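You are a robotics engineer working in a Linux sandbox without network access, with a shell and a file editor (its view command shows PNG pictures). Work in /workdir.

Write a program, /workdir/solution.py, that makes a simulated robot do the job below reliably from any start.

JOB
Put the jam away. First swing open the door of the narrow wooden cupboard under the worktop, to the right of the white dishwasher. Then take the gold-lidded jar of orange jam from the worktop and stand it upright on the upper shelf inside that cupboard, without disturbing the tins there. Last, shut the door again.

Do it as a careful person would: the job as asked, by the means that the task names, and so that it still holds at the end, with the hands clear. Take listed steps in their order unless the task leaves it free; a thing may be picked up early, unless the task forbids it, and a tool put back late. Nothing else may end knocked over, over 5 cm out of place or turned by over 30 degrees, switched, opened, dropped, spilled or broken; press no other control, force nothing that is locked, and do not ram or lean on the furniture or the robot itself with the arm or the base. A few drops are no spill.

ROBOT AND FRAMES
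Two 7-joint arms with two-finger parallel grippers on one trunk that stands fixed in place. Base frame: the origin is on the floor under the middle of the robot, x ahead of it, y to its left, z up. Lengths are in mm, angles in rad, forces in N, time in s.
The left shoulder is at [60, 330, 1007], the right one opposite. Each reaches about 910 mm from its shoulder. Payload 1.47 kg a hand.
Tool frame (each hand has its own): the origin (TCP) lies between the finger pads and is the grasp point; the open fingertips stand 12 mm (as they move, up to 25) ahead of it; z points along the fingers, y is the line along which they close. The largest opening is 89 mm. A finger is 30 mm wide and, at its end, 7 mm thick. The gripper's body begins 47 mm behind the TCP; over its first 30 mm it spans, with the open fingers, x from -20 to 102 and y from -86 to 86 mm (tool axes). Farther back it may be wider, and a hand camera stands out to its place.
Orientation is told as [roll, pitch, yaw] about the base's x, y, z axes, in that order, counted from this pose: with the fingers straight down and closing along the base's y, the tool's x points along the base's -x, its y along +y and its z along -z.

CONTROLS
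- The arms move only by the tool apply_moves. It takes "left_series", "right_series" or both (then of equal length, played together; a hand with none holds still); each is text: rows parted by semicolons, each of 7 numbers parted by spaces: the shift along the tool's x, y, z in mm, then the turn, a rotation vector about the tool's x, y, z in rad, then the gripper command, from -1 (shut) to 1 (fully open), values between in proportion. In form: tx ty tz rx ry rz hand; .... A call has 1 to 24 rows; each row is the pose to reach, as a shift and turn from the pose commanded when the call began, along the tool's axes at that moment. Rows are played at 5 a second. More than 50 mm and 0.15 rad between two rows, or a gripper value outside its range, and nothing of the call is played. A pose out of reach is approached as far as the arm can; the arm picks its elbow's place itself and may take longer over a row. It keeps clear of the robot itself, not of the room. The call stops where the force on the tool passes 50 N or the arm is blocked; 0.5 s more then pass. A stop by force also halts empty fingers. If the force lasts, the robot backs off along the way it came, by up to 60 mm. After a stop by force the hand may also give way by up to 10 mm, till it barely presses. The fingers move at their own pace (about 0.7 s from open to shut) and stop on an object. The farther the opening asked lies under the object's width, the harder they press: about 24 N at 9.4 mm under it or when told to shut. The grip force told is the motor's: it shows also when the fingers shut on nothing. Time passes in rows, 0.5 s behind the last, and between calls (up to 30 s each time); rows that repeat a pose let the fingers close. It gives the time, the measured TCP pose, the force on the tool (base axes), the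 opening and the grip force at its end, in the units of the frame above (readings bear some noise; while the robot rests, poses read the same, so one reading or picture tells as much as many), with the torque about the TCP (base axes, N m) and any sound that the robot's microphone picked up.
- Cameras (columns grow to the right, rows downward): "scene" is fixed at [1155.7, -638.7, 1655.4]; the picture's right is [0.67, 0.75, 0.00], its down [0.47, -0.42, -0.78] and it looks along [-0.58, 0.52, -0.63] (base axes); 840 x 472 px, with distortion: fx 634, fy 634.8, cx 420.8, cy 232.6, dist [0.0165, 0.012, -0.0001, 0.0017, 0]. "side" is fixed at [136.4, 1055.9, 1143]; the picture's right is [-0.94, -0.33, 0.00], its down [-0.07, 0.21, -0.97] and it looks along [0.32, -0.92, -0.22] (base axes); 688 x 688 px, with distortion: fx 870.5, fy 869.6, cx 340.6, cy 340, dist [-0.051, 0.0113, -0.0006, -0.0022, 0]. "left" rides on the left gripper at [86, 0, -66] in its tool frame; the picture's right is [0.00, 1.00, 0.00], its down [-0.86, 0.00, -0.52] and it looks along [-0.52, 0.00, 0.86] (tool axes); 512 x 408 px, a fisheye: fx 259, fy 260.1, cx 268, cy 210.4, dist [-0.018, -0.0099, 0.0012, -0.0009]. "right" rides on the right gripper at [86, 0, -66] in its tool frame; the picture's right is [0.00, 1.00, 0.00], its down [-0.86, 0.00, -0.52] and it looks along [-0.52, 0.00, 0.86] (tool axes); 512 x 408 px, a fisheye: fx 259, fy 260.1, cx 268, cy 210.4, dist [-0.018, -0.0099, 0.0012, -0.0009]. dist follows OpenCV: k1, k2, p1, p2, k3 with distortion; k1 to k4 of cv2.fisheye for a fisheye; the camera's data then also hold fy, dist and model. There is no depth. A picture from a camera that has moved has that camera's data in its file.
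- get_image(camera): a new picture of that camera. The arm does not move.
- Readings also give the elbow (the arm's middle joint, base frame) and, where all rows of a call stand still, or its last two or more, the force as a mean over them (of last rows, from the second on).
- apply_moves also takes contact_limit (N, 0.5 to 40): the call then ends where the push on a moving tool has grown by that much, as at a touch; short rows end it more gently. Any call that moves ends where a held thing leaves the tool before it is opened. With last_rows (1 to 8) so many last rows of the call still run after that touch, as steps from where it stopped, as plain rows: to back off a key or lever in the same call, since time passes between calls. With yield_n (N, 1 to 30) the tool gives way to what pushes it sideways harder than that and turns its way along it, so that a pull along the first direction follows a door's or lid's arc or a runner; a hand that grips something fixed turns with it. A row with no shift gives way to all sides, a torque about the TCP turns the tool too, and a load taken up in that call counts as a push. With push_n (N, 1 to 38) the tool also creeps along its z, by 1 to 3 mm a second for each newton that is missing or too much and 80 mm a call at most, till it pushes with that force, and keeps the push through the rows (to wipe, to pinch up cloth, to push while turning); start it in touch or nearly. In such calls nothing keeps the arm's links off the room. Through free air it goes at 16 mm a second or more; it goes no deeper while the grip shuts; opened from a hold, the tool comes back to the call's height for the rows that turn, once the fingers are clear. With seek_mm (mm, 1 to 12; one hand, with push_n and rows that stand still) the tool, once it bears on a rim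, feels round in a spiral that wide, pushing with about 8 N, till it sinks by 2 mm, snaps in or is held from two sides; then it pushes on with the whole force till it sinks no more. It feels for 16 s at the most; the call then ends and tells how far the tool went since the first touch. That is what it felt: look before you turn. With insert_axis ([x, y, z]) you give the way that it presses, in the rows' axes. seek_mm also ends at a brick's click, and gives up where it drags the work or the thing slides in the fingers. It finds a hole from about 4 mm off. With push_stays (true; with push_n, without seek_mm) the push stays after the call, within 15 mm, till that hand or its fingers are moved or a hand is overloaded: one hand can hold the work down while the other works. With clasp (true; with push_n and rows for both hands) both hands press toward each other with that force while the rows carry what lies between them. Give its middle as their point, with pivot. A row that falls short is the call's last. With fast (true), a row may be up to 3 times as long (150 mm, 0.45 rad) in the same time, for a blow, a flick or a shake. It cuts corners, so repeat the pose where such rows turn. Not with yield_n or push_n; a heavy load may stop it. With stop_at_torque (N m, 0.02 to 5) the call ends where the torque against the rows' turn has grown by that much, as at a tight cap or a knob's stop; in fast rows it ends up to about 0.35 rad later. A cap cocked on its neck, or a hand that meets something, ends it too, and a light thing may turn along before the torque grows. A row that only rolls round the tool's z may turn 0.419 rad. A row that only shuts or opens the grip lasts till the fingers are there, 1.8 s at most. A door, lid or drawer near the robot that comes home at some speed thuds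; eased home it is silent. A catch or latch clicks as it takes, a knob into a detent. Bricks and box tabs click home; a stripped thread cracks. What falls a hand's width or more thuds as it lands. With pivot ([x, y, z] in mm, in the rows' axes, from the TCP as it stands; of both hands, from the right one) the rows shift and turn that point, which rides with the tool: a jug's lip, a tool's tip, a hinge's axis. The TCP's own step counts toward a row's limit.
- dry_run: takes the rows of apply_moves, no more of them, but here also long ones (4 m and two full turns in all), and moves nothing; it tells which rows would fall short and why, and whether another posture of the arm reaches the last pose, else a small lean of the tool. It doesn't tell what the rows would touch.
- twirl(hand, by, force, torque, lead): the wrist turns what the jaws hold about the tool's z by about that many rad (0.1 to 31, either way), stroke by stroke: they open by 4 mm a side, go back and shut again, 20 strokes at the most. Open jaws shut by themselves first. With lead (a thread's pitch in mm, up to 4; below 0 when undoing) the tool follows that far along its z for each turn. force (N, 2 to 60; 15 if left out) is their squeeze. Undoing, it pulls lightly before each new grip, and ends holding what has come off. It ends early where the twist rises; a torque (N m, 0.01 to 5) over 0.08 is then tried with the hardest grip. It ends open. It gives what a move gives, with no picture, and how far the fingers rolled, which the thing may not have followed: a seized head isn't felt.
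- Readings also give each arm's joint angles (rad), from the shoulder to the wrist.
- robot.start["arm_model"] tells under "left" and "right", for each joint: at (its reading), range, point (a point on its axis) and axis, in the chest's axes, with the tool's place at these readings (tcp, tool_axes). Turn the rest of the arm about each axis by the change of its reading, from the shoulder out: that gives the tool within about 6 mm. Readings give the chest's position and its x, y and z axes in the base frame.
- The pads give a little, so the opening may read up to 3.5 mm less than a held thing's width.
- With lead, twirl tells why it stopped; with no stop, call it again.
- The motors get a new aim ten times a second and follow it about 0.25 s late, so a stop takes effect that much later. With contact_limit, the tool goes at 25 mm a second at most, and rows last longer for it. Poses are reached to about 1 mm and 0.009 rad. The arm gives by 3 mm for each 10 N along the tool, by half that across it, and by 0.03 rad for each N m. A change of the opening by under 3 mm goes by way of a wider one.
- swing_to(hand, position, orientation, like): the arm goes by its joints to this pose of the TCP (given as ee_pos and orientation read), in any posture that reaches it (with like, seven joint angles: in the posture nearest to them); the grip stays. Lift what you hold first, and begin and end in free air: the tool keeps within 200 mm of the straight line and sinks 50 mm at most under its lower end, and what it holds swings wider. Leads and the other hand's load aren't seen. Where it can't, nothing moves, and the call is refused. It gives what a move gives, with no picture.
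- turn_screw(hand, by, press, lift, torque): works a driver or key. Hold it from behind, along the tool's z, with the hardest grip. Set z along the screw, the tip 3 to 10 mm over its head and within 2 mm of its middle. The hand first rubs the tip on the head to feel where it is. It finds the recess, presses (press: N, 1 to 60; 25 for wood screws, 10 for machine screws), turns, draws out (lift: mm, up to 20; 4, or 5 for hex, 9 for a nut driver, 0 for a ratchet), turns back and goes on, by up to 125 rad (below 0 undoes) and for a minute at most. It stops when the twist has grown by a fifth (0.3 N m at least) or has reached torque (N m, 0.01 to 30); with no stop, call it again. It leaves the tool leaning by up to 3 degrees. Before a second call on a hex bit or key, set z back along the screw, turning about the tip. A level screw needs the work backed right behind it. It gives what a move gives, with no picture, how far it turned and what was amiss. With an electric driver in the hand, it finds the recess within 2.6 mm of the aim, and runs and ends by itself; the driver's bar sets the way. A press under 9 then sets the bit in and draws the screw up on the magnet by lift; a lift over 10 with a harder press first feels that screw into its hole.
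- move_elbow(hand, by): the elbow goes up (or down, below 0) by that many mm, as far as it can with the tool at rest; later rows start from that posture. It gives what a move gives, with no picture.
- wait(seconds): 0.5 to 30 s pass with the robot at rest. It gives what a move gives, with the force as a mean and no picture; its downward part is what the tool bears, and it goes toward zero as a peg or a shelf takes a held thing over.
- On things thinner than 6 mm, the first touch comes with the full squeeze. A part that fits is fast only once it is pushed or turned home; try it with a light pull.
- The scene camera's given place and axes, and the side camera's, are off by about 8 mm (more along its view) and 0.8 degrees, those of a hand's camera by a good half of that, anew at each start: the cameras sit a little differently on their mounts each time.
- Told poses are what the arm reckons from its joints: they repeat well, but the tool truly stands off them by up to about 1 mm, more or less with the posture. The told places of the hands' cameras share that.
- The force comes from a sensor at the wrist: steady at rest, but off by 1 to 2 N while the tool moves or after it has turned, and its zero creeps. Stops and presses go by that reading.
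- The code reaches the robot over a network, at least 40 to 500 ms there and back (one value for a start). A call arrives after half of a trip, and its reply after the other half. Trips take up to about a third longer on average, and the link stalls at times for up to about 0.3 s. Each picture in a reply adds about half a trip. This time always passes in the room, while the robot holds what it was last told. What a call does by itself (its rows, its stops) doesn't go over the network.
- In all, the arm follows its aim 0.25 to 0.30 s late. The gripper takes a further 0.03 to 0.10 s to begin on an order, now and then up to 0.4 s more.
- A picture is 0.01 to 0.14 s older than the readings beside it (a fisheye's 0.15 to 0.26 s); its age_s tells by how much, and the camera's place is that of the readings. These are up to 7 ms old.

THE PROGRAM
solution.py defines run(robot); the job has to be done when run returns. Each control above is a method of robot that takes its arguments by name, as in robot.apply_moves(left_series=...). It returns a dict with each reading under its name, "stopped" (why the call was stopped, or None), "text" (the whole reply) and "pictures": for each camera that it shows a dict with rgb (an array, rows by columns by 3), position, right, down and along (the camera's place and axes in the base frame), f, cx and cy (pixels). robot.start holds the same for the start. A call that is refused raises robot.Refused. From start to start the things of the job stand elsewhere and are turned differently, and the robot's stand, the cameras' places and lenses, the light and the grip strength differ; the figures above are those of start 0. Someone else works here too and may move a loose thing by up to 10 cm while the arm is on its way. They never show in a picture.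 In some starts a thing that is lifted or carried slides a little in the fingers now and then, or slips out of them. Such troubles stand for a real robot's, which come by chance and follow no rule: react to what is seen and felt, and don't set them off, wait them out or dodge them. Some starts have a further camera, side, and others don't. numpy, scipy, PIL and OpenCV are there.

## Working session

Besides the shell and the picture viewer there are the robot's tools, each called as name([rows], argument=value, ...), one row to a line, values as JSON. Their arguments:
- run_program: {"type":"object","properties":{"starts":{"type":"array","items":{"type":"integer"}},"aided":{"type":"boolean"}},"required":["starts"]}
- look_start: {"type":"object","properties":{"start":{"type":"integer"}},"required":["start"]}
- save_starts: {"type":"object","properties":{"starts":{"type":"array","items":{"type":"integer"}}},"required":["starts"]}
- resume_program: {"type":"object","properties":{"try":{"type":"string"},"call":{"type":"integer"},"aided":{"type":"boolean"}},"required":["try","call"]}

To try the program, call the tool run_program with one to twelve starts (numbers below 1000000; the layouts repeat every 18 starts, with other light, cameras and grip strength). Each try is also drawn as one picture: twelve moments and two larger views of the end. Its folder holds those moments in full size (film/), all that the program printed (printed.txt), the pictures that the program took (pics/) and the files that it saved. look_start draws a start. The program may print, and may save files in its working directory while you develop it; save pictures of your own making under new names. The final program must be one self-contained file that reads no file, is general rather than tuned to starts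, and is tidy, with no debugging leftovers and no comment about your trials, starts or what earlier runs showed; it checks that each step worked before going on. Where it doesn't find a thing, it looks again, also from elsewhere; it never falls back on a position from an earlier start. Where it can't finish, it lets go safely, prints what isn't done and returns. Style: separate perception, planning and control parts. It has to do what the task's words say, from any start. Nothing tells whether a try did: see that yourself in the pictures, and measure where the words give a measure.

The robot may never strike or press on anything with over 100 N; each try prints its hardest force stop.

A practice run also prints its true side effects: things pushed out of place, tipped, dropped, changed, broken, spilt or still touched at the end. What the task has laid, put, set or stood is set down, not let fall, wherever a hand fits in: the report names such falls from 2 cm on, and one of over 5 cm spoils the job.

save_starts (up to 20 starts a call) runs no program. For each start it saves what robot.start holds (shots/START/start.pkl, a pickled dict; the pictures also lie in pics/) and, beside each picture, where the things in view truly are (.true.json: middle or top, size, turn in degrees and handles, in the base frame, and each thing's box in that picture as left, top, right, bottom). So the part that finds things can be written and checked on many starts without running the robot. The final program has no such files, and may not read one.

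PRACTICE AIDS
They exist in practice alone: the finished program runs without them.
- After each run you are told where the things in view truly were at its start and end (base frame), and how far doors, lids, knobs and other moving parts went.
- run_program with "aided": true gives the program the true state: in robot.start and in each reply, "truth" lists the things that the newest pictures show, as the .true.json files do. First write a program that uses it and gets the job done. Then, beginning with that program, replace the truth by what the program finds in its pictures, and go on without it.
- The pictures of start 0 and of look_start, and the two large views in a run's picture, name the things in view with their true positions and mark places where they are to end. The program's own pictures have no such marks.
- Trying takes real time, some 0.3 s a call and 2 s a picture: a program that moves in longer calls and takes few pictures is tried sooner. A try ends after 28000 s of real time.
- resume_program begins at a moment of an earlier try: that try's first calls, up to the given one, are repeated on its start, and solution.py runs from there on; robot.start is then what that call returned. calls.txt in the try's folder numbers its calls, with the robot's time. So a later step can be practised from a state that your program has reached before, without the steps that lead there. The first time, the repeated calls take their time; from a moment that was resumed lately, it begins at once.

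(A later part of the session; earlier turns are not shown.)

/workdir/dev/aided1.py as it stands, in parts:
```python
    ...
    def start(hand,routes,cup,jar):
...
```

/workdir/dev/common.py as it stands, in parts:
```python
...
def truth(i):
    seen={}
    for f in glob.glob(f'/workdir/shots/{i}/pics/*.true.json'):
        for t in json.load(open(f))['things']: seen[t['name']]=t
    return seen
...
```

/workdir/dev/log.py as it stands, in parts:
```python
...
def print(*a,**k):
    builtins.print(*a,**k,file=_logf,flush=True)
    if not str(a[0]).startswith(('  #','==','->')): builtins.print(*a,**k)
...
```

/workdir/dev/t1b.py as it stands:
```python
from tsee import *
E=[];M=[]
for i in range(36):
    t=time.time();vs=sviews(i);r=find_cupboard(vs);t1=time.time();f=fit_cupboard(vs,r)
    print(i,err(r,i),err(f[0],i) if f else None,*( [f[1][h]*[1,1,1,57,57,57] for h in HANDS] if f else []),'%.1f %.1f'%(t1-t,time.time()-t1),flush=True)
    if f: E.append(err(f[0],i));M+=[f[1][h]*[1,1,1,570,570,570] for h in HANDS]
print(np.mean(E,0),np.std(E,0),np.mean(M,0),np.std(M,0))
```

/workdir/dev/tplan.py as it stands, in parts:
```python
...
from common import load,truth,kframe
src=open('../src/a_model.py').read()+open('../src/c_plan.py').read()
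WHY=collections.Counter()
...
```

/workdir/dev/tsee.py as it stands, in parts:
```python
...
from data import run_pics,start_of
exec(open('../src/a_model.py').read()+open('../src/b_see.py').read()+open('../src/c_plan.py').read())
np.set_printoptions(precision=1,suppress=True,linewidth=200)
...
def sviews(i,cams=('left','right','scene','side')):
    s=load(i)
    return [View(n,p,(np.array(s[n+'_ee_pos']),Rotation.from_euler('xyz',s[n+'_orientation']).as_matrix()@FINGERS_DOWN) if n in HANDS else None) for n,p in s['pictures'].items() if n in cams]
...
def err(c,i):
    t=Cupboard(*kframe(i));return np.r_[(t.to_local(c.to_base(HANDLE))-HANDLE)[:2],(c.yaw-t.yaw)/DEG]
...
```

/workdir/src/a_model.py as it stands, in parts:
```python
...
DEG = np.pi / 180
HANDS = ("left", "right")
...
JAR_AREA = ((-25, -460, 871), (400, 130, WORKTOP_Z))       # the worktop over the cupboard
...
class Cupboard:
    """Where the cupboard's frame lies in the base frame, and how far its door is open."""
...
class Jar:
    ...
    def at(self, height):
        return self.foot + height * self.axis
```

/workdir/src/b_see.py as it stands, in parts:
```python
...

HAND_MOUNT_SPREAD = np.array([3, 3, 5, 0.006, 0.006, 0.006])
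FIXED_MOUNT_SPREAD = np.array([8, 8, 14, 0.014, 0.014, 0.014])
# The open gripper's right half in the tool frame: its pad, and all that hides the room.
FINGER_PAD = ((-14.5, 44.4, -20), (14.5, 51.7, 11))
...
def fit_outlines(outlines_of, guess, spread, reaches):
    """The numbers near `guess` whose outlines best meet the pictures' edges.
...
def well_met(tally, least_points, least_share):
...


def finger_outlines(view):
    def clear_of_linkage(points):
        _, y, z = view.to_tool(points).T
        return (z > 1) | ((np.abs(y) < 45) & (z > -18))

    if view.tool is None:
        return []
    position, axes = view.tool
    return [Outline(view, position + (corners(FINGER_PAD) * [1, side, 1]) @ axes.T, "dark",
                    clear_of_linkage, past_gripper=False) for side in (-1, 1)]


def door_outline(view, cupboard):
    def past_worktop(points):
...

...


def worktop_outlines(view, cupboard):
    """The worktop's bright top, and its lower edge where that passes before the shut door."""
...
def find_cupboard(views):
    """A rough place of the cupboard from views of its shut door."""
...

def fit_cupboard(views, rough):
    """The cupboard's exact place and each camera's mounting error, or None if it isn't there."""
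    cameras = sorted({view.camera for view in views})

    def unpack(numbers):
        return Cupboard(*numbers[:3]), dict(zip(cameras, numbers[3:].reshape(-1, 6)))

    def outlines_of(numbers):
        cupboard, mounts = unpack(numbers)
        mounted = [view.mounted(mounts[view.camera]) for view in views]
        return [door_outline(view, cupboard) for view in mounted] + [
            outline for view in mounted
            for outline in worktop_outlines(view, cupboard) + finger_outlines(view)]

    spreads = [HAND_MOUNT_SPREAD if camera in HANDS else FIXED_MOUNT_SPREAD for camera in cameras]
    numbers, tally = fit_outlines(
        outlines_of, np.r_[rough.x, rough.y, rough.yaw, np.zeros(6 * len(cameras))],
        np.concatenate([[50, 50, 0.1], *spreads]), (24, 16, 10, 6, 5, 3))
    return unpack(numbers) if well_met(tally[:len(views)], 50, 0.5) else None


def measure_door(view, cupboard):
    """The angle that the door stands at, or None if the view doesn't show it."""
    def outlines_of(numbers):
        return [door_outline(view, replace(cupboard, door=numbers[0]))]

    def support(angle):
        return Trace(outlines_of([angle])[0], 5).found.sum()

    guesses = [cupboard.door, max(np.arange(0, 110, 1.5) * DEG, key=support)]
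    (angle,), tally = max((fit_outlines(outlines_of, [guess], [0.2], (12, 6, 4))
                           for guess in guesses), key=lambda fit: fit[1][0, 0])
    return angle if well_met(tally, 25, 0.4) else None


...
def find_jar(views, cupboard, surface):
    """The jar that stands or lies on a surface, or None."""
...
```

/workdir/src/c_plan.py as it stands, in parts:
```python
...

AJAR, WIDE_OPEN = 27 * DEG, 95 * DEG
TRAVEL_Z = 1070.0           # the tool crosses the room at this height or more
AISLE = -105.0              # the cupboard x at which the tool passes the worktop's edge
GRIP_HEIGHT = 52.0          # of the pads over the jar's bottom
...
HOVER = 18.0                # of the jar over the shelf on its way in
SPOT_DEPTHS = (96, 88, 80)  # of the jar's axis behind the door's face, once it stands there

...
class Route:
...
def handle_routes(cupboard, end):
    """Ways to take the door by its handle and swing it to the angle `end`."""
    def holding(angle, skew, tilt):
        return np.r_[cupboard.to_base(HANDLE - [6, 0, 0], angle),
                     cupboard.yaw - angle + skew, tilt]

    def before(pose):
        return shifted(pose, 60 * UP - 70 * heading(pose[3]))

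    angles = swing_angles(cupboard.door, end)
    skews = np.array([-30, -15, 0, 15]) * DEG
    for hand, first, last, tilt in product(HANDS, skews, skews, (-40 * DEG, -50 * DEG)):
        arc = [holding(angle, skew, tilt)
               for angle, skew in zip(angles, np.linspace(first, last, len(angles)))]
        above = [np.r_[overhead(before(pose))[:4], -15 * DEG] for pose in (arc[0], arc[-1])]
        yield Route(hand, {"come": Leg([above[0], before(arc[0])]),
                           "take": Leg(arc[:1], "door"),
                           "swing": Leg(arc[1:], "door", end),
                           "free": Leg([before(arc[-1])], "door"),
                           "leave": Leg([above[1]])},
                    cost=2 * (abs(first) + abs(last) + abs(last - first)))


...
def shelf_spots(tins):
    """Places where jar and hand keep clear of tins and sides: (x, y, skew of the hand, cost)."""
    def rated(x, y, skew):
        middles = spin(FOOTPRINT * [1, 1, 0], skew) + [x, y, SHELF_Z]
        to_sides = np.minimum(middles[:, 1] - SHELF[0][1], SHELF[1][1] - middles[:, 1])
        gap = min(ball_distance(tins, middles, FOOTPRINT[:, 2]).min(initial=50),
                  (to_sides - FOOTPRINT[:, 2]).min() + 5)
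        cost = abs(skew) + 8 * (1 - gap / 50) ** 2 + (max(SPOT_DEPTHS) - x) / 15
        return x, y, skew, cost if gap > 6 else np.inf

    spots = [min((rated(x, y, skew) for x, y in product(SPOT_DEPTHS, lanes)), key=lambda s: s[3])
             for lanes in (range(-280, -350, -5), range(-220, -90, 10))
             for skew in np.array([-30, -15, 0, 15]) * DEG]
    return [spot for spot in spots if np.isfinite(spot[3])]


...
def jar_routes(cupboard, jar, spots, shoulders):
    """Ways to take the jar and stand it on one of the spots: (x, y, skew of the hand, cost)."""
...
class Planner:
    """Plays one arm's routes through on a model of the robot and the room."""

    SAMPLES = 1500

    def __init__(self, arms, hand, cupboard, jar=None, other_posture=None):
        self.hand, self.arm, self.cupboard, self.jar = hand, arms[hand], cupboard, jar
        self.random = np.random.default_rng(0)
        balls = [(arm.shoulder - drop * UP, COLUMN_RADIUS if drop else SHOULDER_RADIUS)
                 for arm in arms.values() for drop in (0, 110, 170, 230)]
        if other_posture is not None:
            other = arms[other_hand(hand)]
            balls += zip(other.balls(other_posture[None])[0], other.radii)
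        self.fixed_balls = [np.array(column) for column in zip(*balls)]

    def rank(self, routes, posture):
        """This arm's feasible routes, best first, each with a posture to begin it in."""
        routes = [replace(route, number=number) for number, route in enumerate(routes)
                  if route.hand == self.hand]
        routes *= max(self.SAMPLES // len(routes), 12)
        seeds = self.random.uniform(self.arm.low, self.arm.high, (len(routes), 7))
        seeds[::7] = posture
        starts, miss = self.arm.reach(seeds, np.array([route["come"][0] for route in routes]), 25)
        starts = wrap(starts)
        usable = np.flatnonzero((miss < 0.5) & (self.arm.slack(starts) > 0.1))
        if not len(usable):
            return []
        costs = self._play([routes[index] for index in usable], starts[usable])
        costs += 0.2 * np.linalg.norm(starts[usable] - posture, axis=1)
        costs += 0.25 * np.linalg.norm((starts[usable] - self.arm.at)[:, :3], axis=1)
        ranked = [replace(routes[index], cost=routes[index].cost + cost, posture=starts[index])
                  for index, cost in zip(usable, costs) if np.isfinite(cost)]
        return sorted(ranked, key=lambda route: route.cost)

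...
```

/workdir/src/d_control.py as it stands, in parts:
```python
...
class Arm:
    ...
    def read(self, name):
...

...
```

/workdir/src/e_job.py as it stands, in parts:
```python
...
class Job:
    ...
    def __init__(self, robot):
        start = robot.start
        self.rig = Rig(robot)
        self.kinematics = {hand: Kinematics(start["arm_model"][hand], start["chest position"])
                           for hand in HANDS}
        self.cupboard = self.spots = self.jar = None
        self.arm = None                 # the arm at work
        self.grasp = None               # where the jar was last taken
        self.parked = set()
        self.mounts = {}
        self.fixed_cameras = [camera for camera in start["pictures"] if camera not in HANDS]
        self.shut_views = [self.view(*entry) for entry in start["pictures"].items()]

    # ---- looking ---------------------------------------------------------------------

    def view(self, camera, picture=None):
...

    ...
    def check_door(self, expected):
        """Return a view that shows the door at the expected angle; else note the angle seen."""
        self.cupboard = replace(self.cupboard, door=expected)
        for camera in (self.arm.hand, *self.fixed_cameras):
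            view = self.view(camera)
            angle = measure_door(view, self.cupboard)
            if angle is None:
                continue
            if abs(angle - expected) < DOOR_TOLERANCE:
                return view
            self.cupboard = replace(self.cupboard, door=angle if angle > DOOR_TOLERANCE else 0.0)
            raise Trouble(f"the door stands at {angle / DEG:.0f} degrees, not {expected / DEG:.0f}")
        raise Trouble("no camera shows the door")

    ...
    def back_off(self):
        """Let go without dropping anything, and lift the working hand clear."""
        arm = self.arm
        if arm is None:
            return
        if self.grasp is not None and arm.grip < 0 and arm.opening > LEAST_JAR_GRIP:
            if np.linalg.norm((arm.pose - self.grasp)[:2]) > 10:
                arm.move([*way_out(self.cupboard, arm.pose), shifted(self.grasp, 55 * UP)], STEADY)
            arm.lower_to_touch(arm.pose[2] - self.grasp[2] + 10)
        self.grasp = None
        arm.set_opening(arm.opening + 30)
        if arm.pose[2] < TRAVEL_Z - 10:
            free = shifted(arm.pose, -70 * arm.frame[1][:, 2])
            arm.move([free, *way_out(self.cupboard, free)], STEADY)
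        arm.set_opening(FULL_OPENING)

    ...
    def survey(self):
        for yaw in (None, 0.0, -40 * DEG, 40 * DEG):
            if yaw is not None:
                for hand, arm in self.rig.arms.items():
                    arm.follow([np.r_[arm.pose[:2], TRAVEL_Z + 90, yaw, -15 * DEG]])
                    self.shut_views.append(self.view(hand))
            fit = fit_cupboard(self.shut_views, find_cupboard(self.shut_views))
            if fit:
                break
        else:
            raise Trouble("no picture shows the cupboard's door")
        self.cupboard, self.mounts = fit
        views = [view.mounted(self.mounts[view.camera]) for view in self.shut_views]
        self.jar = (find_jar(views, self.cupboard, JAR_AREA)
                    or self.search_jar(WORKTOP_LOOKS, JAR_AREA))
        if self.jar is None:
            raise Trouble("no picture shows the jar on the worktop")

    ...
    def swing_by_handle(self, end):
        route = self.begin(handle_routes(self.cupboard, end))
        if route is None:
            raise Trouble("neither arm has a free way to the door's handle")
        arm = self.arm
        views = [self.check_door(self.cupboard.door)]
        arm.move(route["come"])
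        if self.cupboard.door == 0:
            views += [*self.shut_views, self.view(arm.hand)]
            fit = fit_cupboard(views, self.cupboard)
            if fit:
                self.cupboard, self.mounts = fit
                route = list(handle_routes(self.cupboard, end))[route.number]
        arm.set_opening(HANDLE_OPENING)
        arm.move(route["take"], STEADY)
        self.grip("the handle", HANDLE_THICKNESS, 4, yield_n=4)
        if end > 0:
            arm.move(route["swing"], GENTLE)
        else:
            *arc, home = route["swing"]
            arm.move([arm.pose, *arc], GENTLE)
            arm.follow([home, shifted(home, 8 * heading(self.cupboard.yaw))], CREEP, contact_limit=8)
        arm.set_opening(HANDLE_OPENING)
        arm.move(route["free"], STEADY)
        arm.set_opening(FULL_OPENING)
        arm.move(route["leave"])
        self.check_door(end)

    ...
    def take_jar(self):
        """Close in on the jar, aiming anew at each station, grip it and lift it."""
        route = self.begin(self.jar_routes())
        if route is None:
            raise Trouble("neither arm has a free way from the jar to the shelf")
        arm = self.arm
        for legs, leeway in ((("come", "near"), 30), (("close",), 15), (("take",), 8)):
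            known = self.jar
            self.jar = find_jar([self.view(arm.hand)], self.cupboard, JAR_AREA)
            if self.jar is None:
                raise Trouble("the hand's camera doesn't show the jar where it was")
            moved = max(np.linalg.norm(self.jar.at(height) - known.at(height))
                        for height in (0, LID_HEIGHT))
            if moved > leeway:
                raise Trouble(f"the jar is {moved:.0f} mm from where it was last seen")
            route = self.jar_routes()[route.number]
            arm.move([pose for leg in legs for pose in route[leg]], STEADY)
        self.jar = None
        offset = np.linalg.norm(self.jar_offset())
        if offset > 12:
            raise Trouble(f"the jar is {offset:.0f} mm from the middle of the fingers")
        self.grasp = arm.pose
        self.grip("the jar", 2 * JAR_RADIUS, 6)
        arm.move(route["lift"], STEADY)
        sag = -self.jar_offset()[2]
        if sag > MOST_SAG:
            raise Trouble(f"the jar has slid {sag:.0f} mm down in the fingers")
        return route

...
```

View /workdir/dev/o.png

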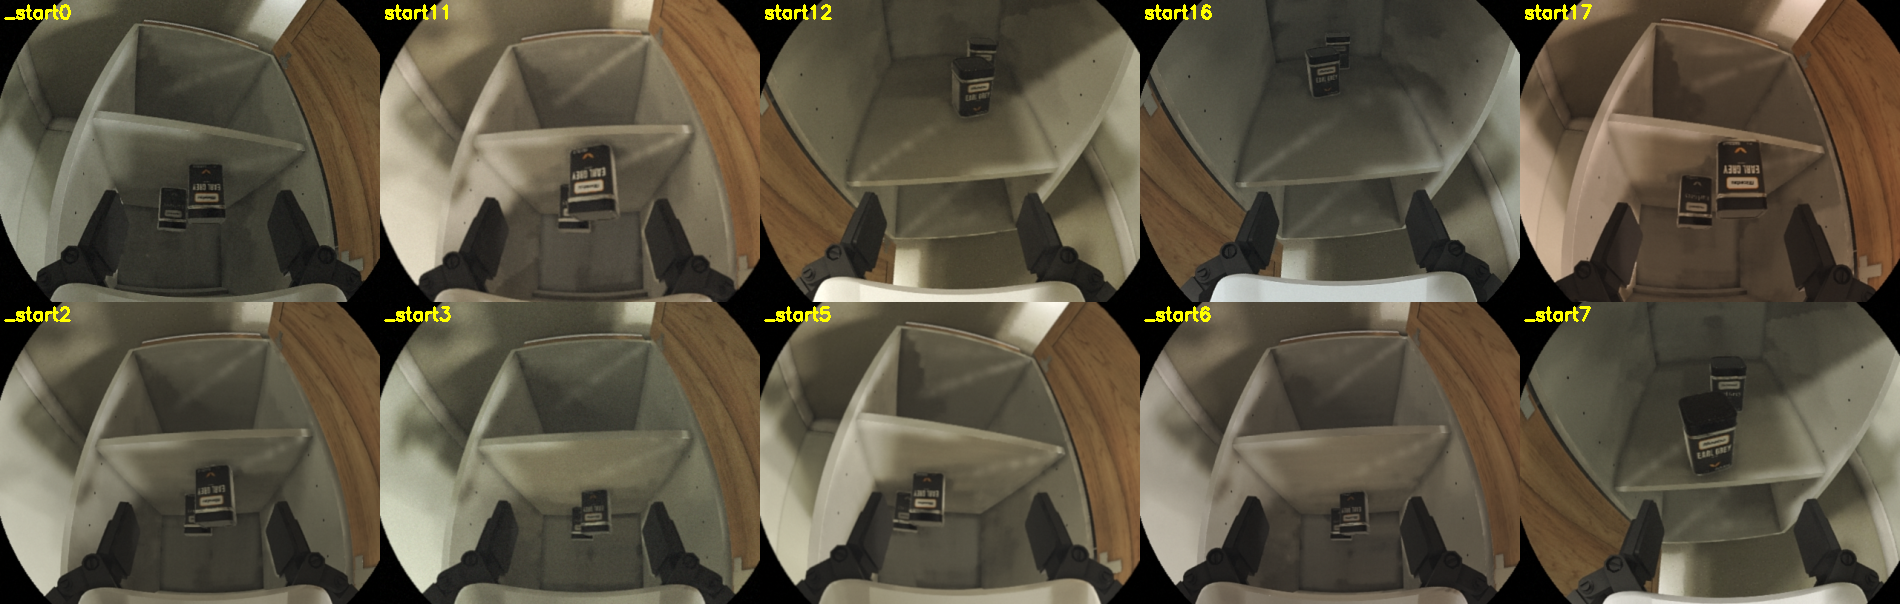

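```bash
cd /workdir/dev; export OMP_NUM_THREADS=1; sed -i "s/sviews(i)/sviews(i,HANDS)/" t1b.py; (python3 t1b.py | cut -c1-50 > a.txt & T=300,-200 D=JH V=JH python3 tplan.py 16 10 13 0; wait); cat a.txt
```

```text
16       
      r:come1:q2=103 r:swing:el=76 r:free0:el=64 r:come1:q7=59 r:come1:miss=23 r:swing:q1=17 r:swing:q7=11 r:leave0:miss=10 r:leave0:q1=10 r:leave0:q2=8 r:come1:q1=7 r:take0:q2=6
  H r n=143 c=5.9 [  0.  15. -50.] q=[ 2.3 -1.  -1.3  1.7 -1.1  1.6 -2.2] body=24 box=23 sl=0.47 tr=5 path=True 1.6s
      l:take0:miss=243 l:lift1:miss=204 l:carry0:q5=97 l:carry0:miss=88 l:enter0:miss=69 l:carry2:q2=66 l:carry2:miss=57 l:carry1:q5=52 l:near0:q4=47 l:carry1:w=43 l:carry1:q2=42 l:take0:q1=40
      r:carry0:q5=216 r:enter0:miss=203 r:carry0:q1=165 r:carry0:miss=156 r:carry2:miss=148 r:carry1:q5=146 r:carry1:q2=91 r:carry2:q5=87 r:take0:miss=84 r:carry1:j7b=77 r:near0:miss=68 r:carry2:q2=63
10       l:leave0:miss=79 l:come1:q2=60 l:swing:el=50 l:come1:q1=35 l:swing:q7=21 l:leave0:q1=12 l:free0:el=10 l:come1:q3=9 l:take0:q2=7 l:leave0:q6=7 l:come1:q7=6 l:swing:miss=6
  H l n=62 c=5.5 [  0.   0. -50.] q=[ 0.4  1.3  2.1  0.9 -1.9  2.1 -2. ] box=25 sl=0.32 tr=5 path=True 1.0s
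      r:come1:miss=114 r:come1:q2=111 r:swing:el=39 r:swing:q1=11 r:come1:el=9 r:swing:q2=9 r:free0:q1=9 r:come1:q1=7 r:come1:q3=6 r:leave0:q6=6 r:take0:q2=5 r:leave0:miss=5
  H r n=212 c=5.5 [  0.   0. -50.] q=[-0.8  1.1  2.   1.8 -1.2  1.7 -2. ] box=25 sl=0.51 tr=5 path=True 1.2s
      l:carry0:q5=149 l:take0:miss=144 l:carry0:el=115 l:near0:miss=79 l:carry1:q5=64 l:carry1:q7=46 l:carry0:miss=45 l:enter0:miss=44 l:take0:q1=43 l:carry1:w=43 l:near0:q2=39 l:carry2:q7=35
  J l n=36 c=4.8 [  11.   40.   15.   30.   90. -222.    8.] q=[ 1.2  0.6 -0.6  1.3 -0.7  0.7  1.4]  sl=0.38 tr=8 path=True 3.1s
      r:carry0:q5=225 r:carry0:miss=211 r:carry1:q5=124 r:enter0:miss=124 r:carry0:el=119 r:carry0:q1=116 r:carry2:miss=104 r:take0:miss=90 r:carry1:j7b=77 r:near0:q2=64 r:stand0:miss=59 r:carry2:q2=51
  J r n=47 c=4.6 [ -20.  -15.  -15.   30.   90. -278.    8.] q=[ 1.3  0.5 -0.8  1.6 -0.8  0.7  1.5]  sl=0.38 tr=7 path=True 4.1s
13       
      r:come1:q2=103 r:swing:el=69 r:free0:el=63 r:come1:miss=24 r:leave0:miss=18 r:swing:q1=16 r:swing:q7=11 r:leave0:q1=10 r:leave0:q2=8 r:come1:q1=7 r:swing:q2=7 r:take0:q2=6
  H r n=145 c=4.9 [  0.   0. -50.] q=[ 2.2 -0.8 -1.4  1.7 -1.   1.5 -2.3] box=25 sl=0.32 tr=6 path=True 1.4s
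      l:take0:miss=208 l:carry0:miss=155 l:enter0:miss=114 l:carry0:q5=101 l:carry1:q5=85 l:carry2:q2=74 l:carry2:miss=72 l:take0:q1=58 l:carry1:q2=49 l:near0:q2=48 l:carry1:w=46 l:carry1:j7b=28
      r:enter0:miss=217 r:carry0:q5=215 r:carry2:miss=178 r:carry0:miss=165 r:carry0:q1=142 r:carry1:q5=135 r:take0:miss=91 r:carry1:q2=87 r:carry2:q5=83 r:carry1:j7b=80 r:carry0:q7=70 r:near0:q2=69
0       l:leave0:miss=68 l:come1:q2=61 l:come1:q1=37 l:swing:el=35 l:free0:el=30 l:swing:miss=26 l:swing:q7=21 l:leave0:q6=14 l:come1:q3=11 l:come1:q7=6 l:take0:q2=6 l:free0:q7=4
  H l n=57 c=5.5 [  0.   0. -50.] q=[ 0.4  1.3  2.1  0.9 -1.9  2.1 -2. ] box=25 sl=0.32 tr=5 path=True 1.1s
      r:come1:q2=110 r:come1:miss=108 r:swing:el=73 r:leave0:q1=32 r:swing:q2=11 r:swing:q1=10 r:come1:el=9 r:free0:q1=9 r:leave0:q6=7 r:come1:q1=6 r:leave0:miss=6 r:come1:q3=5
  H r n=204 c=5.5 [  0.   0. -50.] q=[-0.8  1.1  2.   1.8 -1.2  1.7 -2. ] box=25 sl=0.51 tr=5 path=True 1.4s
      l:take0:miss=730 l:carry0:miss=297 l:near0:q4=57 l:lift1:miss=43 l:close0:q1=28 l:near0:q2=24 l:near0:el=17 l:carry0:el=15 l:near0:miss=14 l:come0:el=8 l:near0:fa4=8 l:near0:q3=8
      r:carry0:miss=243 r:carry0:q5=225 r:carry0:q1=133 r:carry0:el=133 r:enter0:miss=113 r:carry1:q5=99 r:carry2:miss=87 r:carry1:j7b=58 r:lift1:miss=54 r:carry0:q7=48 r:carry1:q7=48 r:near0:q2=47
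  J r n=46 c=4.6 [ -26.  -15.  -15.   30.   90. -278.    8.] q=[ 1.   0.5 -0.7  1.5 -0.9  0.7  1.5]  sl=0.43 tr=8 path=True 3.4s
0 [ 17.6 -14.4   6.3] [-4.4 -0.8 -0.2] [ 0.5  3.2 
1 [ 24.  -23.3   1.2] [-1.6 -0.7 -0. ] [ 2.8  0.5 
2 [ 25.5 -23.9   2.5] [-1.4 -0.1  0.1] [4.3 1.8 2.
3 [ 3.1 17.5 -3.8] [-2.8 -0.6  0.2] [ 1.   2.5 -3.
4 [28.8 -6.4  1.2] [-0.5  1.7  0.1] [-5.2  2.2 -0.
5 [ 9.2 -5.7 -0. ] [-1.5 -4.7  0. ] [ 1.1  1.6 -1.
6 [10.6 18.5 -3.8] [-1.6  0.3  0.2] [-2.5 -3.  -0.
7 [52.4 -4.9  7.5] [-1.   0.3  0.3] [-7.7 -2.7 -1.
8 [ 22.8 -25.8   3.8] [-1.   1.8  0.1] [-0.4  0.8 
9 [ 37.6 -32.9   6.3] [-2.2 -1.7 -0.1] [ 7.  -3.3 
10 [16.  -4.  -1.2] [-2.3  0.8  0.1] [-3.3  2.4  2
11 [ 18.  -38.9   2.5] [-2.1  0.2  0.2] [ 2.3 -0.7
12 [ 32.7 -36.9   6.3] [-3.  -1.   0.1] [ 3.9 -1. 
13 [-23.5 -15.8   1.3] [-6.3 -1.5  0.2] [-3.   1.4
14 [ 28.8 -10.    1.2] [-1.3  0.9  0.2] [-2.  -0.3
15 [28.6  6.7 -0. ] [-0.3 -0.7  0.1] [-3.7 -2.4  0
16 [ 6.5 14.2  1.3] [-4.5  1.6  0.2] [-1.7  0.  -3
17 [ 9.2 -5.7 -0. ] [-0.7 -0.1  0. ] [ 3.7 -4.1 11
18 [ 4.  16.7  1.2] [-2.  -0.7  0.2] [-2.2  5.2 -2
19 [-15.  15.   0.] [-2.1 -2.3 -0.1] [-2.3 -2.   3
20 [-15.9  23.7  -7.5] [-1.7 -2.9  0.1] [ 3.3 -1. 
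21 [-1.5 16.  -1.2] [-2.1 -0.3  0. ] [-1.8  3.2 -7
22 [ 25.1 -11.   -0. ] [-1.1 -0.5  0.1] [ 4.7 -1.6
23 [ 5.5  0.6 -1.2] [-1.3 -1.1 -0.1] [-6.3 -1.6  7
24 [ 31.6 -31.7   7.5] [-1.2 -0.2  0.1] [-1.   4.5
25 [ 25.3 -26.1   3.8] [-1.1  0.7  0.2] [ 2.  -0.9
26 [-6.3 25.8 -2.5] [-0.5 -0.3  0.1] [-1.  -0.5  2
27 [ 19.6 -24.2   3.8] [-2.8 -1.  -0. ] [ 6.   2.7
28 [ 23.6 -21.9   5. ] [-3.  -0.2 -0. ] [ -1.2   0
29 [ 3.1 18.5 -3.8] [-0.6 -0.9  0. ] [-2.  -0.7  1
30 [ 44.9 -26.3   5. ] [-0.7  0.7  0.2] [-0.6 -5. 
31 [9.6 5.8 3.8] [-5.6 -0.3  0. ] [ 4.5  2.6  1.1 
32 [16.1 -2.9 -1.2] [-0.8  0.6  0.1] [-1.8 -0.3 -4
33 [ 9.1  7.7 -1.2] [-1.   1.3  0.1] [-1.  -2.  -5
34 [ 29.  -15.8   1.3] [-3.3 -0.2  0.1] [-1.   2.8
35 [  3.9 -21.6  -0. ] [-0.8  2.1  0. ] [-6.4  0. 
[-1.9 -0.3  0.1] [1.4 1.3 0.1] [-0.   0.1  0.4  0.
```

```bash
cd /workdir/dev; export OMP_NUM_THREADS=1; python3 - <<'E'
c=open('../src/c_plan.py').read()
c=c.replace("SPOT_DEPTHS = (96, 88, 80)  #","SPOT_DEPTHS = (96, 83)      #")
c=c.replace("cost if gap > 6 else","cost if gap > 2 else")
c=c.replace('''    spots = [min((rated(x, y, skew) for x, y in product(SPOT_DEPTHS, lanes)), key=lambda s: s[3])
             for lanes in (range(-280, -350, -5), range(-220, -90, 10))
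             for skew in np.array([-30, -15, 0, 15]) * DEG]
''','''    stretches = range(-315, -350, -5), range(-260, -90, 10)
    spots = [min((rated(x, y, skew) for y in stretch), key=lambda spot: spot[3])
             for x, stretch, skew in product(SPOT_DEPTHS, stretches, SKEWS)]
''')
c=c.replace('''    skews = np.array([-30, -15, 0, 15]) * DEG
''','').replace("product(HANDS, skews, skews,","product(HANDS, SKEWS, SKEWS,")
c=c.replace("AJAR, WIDE_OPEN = 27 * DEG, 95 * DEG\n","AJAR, WIDE_OPEN = 27 * DEG, 95 * DEG\nSKEWS = np.array([-30, -15, 0, 15]) * DEG        # of the hand from square to door or cupboard\n")
c=c.replace("max(self.SAMPLES // len(routes), 12)","max(self.SAMPLES // len(routes), 8)")
c=c.replace("    SAMPLES = 1500\n","    SAMPLES = 1500\n    random = np.random.default_rng(0)\n").replace("        self.random = np.random.default_rng(0)\n","")
open('../src/c_plan.py','w').write(c)
e=open('../src/e_job.py').read()
e=e.replace('''        arm = self.arm
        for legs, leeway''','''        arm, number = self.arm, route.number
        for legs, leeway''').replace("self.jar_routes()[route.number]","self.jar_routes()[number]")
e=e.replace('''        self.fixed_cameras = [camera for camera in start["pictures"] if camera not in HANDS]
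        self.shut_views = [self.view(*entry) for entry in start["pictures"].items()]
''','''        views = [self.view(*entry) for entry in start["pictures"].items()]
        self.hand_views = [view for view in views if view.camera in HANDS]
        self.room_views = [view for view in views if view.camera not in HANDS]
''')
e=e.replace("(self.arm.hand, *self.fixed_cameras)","[self.arm.hand] + [view.camera for view in self.room_views]")
e=e.replace("self.shut_views.append","self.hand_views.append").replace("fit_cupboard(self.shut_views, find_cupboard(self.shut_views))","fit_cupboard(self.hand_views, find_cupboard(self.hand_views + self.room_views))")
e=e.replace('''for view in self.shut_views]
        self.jar = (find_jar(views, self.cupboard, JAR_AREA)
''','''for view in self.hand_views]
        self.jar = (find_jar(views, self.cupboard, JAR_AREA)
                    or find_jar(self.room_views[:1], self.cupboard, JAR_AREA)
''').replace("*self.shut_views","*self.hand_views")
open('../src/e_job.py','w').write(e)
b=open('../src/b_see.py').read()
b=b.replace("HAND_MOUNT_SPREAD = np.array([3, 3, 5, 0.006, 0.006, 0.006])\nFIXED_MOUNT_SPREAD = np.array([8, 8, 14, 0.014, 0.014, 0.014])\n","MOUNT_SPREAD = [3, 3, 5, 0.006, 0.006, 0.006]    # of a hand camera's place and turn\n")
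i=b.index("def fit_cupboard");j=b.index("def measure_door")
b=b[:i]+'''def fit_cupboard(views, rough):
    """The cupboard's exact place and the hand cameras' mounting errors, or None if it isn't there."""
    def unpack(numbers):
        return Cupboard(*numbers[:3]), dict(zip(HANDS, numbers[3:].reshape(2, 6)))

    def outlines_of(numbers):
        cupboard, mounts = unpack(numbers)
        mounted = [view.mounted(mounts[view.camera]) for view in views]
        return [door_outline(view, cupboard) for view in mounted] + [
            outline for view in mounted
            for outline in worktop_outlines(view, cupboard) + finger_outlines(view)]

    numbers, tally = fit_outlines(outlines_of, np.r_[rough.x, rough.y, rough.yaw, np.zeros(12)],
                                  [50, 50, 0.1] + 2 * MOUNT_SPREAD, (24, 24, 16, 10, 6, 5, 3))
    return unpack(numbers) if well_met(tally[:len(views)], 50, 0.5) else None


'''+b[j:]
b=b.replace('''    if view.tool is None:
        return []
''','')
open('../src/b_see.py','w').write(b)
E
cat > t9.py <<'E'
from tsee import *
for i in range(36):
    al=sviews(i);vs=[v for v in al if v.tool];rv=[v for v in al if not v.tool]
    c,m=fit_cupboard(vs,find_cupboard(al));vs=[v.mounted(m[v.camera]) for v in vs]
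    T=np.array(truth(i)['apricot jam jar']['centre'])
    print(i,err(c,i),*['None' if j is None else f"{j.at(51)-T}{'' if j.upright else 'LYING'}" for j in (find_jar(x,c,JAR_AREA) for x in (vs,rv[:1],vs+rv[:1]))],rv[0].camera,flush=True)
E
(python3 t9.py > a.txt & T=300,-200 D=J python3 tplan.py 16 13 0 7 12 14;T=160,-200 D=J python3 tplan.py 16 13 ; wait); cat a.txt
```

```text
16   J r n=54 c=5.8 [ -25.  -40.  -15.   30.   77. -313.   16.] q=[ 0.8  0.3 -0.3  1.7 -1.1  0.8  1.7]  sl=0.40 tr=10 path=True 5.1s
13   J r n=40 c=5.9 [ -23.  -40.  -15.   30.   77. -313.   16.] q=[ 1.1  0.4 -0.6  1.7 -1.   0.7  1.6]  sl=0.35 tr=7 path=True 5.0s
0   J r n=102 c=4.7 [ -46.  -15.  -15.   30.   90. -313.   16.] q=[ 0.9  1.  -0.8  0.8 -0.4  1.2  1.4]  sl=0.36 tr=7 path=True 3.4s
7   J r n=353 c=3.8 [ -12.  -30.  -30.   30.   91. -312.   16.] q=[-0.7 -0.6  0.7  2.5 -0.8  0.7  1.6]  sl=0.32 tr=6 path=True 4.8s
12   J r n=330 c=3.7 [ -25.  -15.  -15.   20.   90. -258.   16.] q=[ 1.2 -0.  -0.6  2.1 -1.2  1.6  2.1]  sl=0.40 tr=5 path=True 5.5s
14   J l n=48 c=6.2 [ -14.  -30.  -30.   30.   78. -312.   16.] q=[ 1.9  0.3 -0.8  1.9  1.5  0.  -1.3]  sl=0.37 tr=14 path=True 3.9s
  J r n=36 c=4.4 [   6.  -15.  -15.   30.   90. -313.   16.] q=[ 1.4 -0.8 -0.4  2.7 -1.2  1.7  2. ]  sl=0.28 tr=7 path=True 3.2s
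16   J l n=16 c=14.9 [ -13.   40.   15.   30.   77. -102.   16.] q=[ 0.8  0.5 -0.2  1.5 -1.   0.3  1.3] link=13 w=24 sl=0.16 tr=11 path=True 3.6s
  J r n=40 c=6.1 [ -25.  -15.  -15.   30.   77. -323.   16.] q=[ 0.5  0.3  0.   1.7 -1.2  0.9  1.7]  sl=0.37 tr=7 path=True 5.1s
13   J l n=24 c=15.0 [   8.   15.   15.   30.   77. -102.   16.] q=[ 1.   0.7 -0.3  1.2 -0.9  0.8  1.4] link=13 sl=0.17 tr=8 path=True 3.4s
  J r n=36 c=6.2 [  -3.  -15.  -15.   30.   77. -323.   16.] q=[-0.2  0.2  0.6  1.9 -1.5  0.5  1.6]  sl=0.41 tr=8 path=True 5.0s
0 [-4.5 -0.8 -0.2] [-40.3  61.5 -15.2]LYING [-15.1  10.6  -0. ] [-15.1  10.6  -0. ] scene
1 [-1.6 -0.7 -0. ] None [-9.9  2.8 -0. ] [-8.8  2.  -0.4] scene
2 [-1.4 -0.1  0.1] [-3.1  0.9  0. ] [-10.  -14.4  -0.1] [-11.  -12.5   0.5] scene
3 [-2.8 -0.6  0.2] [-6.1  0.2 -0.4] [15.4  3.8 -0.1] [15.4  3.9 -0.1] scene
4 [-0.5  1.8  0.1] None [32.5 13.7 -0.1] [32.1 14.6  0.1] scene
5 [-1.5 -4.7  0.1] [-8.1 -1.5 -0.3] [ 26.7 -25.3 -15. ]LYING [-8.  -1.7 -0.3] scene
6 [-1.6  0.3  0.2] [-4.   0.2 -0.2] [  9.2 -11.   -0. ] [ 0.9 -0.6 -1.6] scene
7 [-1.   0.3  0.3] [-1.3  0.9 -1. ] [ 0.5 -3.8 -0. ] [-0.4 -0.  -0.8] scene
8 [-1.   1.8  0.1] [-1.2  1.9 -1.2] [-9.6 -2.6 -0.1] [-4.   2.7  0.4] scene
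9 [-2.2 -1.7 -0.1] [-2.5 -1.6 -0.2] [ 25.3 -44.9   0.1] [ 25.3 -44.9   0.1] scene
10 [-2.4  0.8  0.1] None [12.  -2.9  0. ] [12.  -2.9  0. ] scene
11 [-2.1  0.2  0.2] None [-10.    4.2  -0. ] [-9.9  3.6 -0.1] scene
12 [-3.  -1.   0.1] [-1.   0.3 -1.7] [8.7 3.5 0. ] [ 4.9 -3.  -3. ] scene
13 [-6.3 -1.5  0.2] [-43.4 -44.2 -14.7]LYING [ 0.3 24.5 -0. ] [ 0.3 24.5 -0. ] scene
14 [-1.3  0.9  0.2] [-1.8  1.2 -0.9] [ 6.1 14.9 -0. ] [ 0.2  0.9 -2.5] scene
15 [-0.3 -0.6  0.1] [-0.8 -0.6 -1.1] [ 9.9 -0.5  0. ] [ 0.2 -0.5 -1.8] scene
16 [-4.5  1.7  0.2] [-25.3 -38.9 -15. ]LYING [ 31.3 -61.8   0.1] [ 31.3 -61.8   0.1] scene
17 [-0.7 -0.1  0. ] [-2.7  1.5 -0.1] [-15.2  51.1  -0. ] [-2.9  1.5  0. ] scene
18 [-2.  -0.7  0.2] [-24.8  58.4 -14.6]LYING [ 11.5 -17.1  -0.1] [ 11.5 -17.1  -0.1] scene
19 [-2.1 -2.3 -0.1] [-3.  -2.6 -0.1] [ 44.8 -99.5  -0.1] [ 2.3 -0.6 -1.5] scene
20 [-1.7 -2.9  0.1] None [ 0.2 -4.1 -0.1] [ 0.2 -4.1 -0.1] scene
21 [-2.1 -0.3  0. ] [-3.6  0.4 -0.3] [ 19.6 -35.2   0.1] [-1.9  0.3 -0.7] scene
22 [-1.1 -0.5  0.1] [-8.2  0.9 -0.3] [ 53.4 -18.    0.1] [ 53.4 -18.    0.1] scene
23 [-1.3 -1.1 -0.1] [-8.  -0.8 -0.5] [ 21.9 -12.8 -15. ]LYING [-9.1 -0.9 -0.2] scene
24 [-1.2 -0.2  0.1] [ 5.   1.2 -0.5] [-15.4   3.    0. ] [-6.4 -0.   0.1] scene
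25 [-1.1  0.7  0.2] [-0.9  0.3 -1.7] [-12.6   8.8   0. ] [-1.6  0.4 -1.3] scene
26 [-0.5 -0.3  0.1] [-0.9  0.  -0.8] [ 14.2 -50.1   0.1] [ 1.7 -4.7 -2. ] scene
27 [-2.8 -1.  -0. ] [-4.3 -0.5  0. ] [-0.5 -9.8 -0.1] [-4.9 -1.5  1.1] scene
28 [-3.  -0.2 -0. ] None [-1.8 16.3 -0.1] [-1.8 16.3 -0.1] scene
29 [-0.6 -0.9  0. ] [ 56.8 -19.9 -15. ]LYING [-5.2 -4.3 -0. ] [-6.7 -3.3  0.4] scene
30 [-0.7  0.8  0.2] [-0.1  0.9 -1.2] [-0.6 -7.  -0. ] [-0.5  0.6 -0.6] scene
31 [-5.6 -0.4  0. ] [-3.9 -0.2 -0.1] [ 6.1  9.3 -0. ] [ 5.5  8.6 -0.3] scene
32 [-0.8  0.6  0.1] [-0.5 -0.6 -1.7] [-5.2 14.7 -0.1] [-0.4 -0.4 -1.9] scene
33 [-1.   1.3  0.1] [ 0.6  1.5 -1.6] [ 15.5 -45.1   0.1] [ 0.8  1.4 -1.7] scene
34 [-3.3 -0.1  0.1] [-4.7 -0.2 -0.2] [ -3.6 -12.7   0. ] [-6.3 -1.8  0.2] scene
35 [-0.8  2.1  0. ] [-3.   3.  -0.3] [ 6.5 19.7 -0. ] [ 1.5  3.3 -2.3] scene
```

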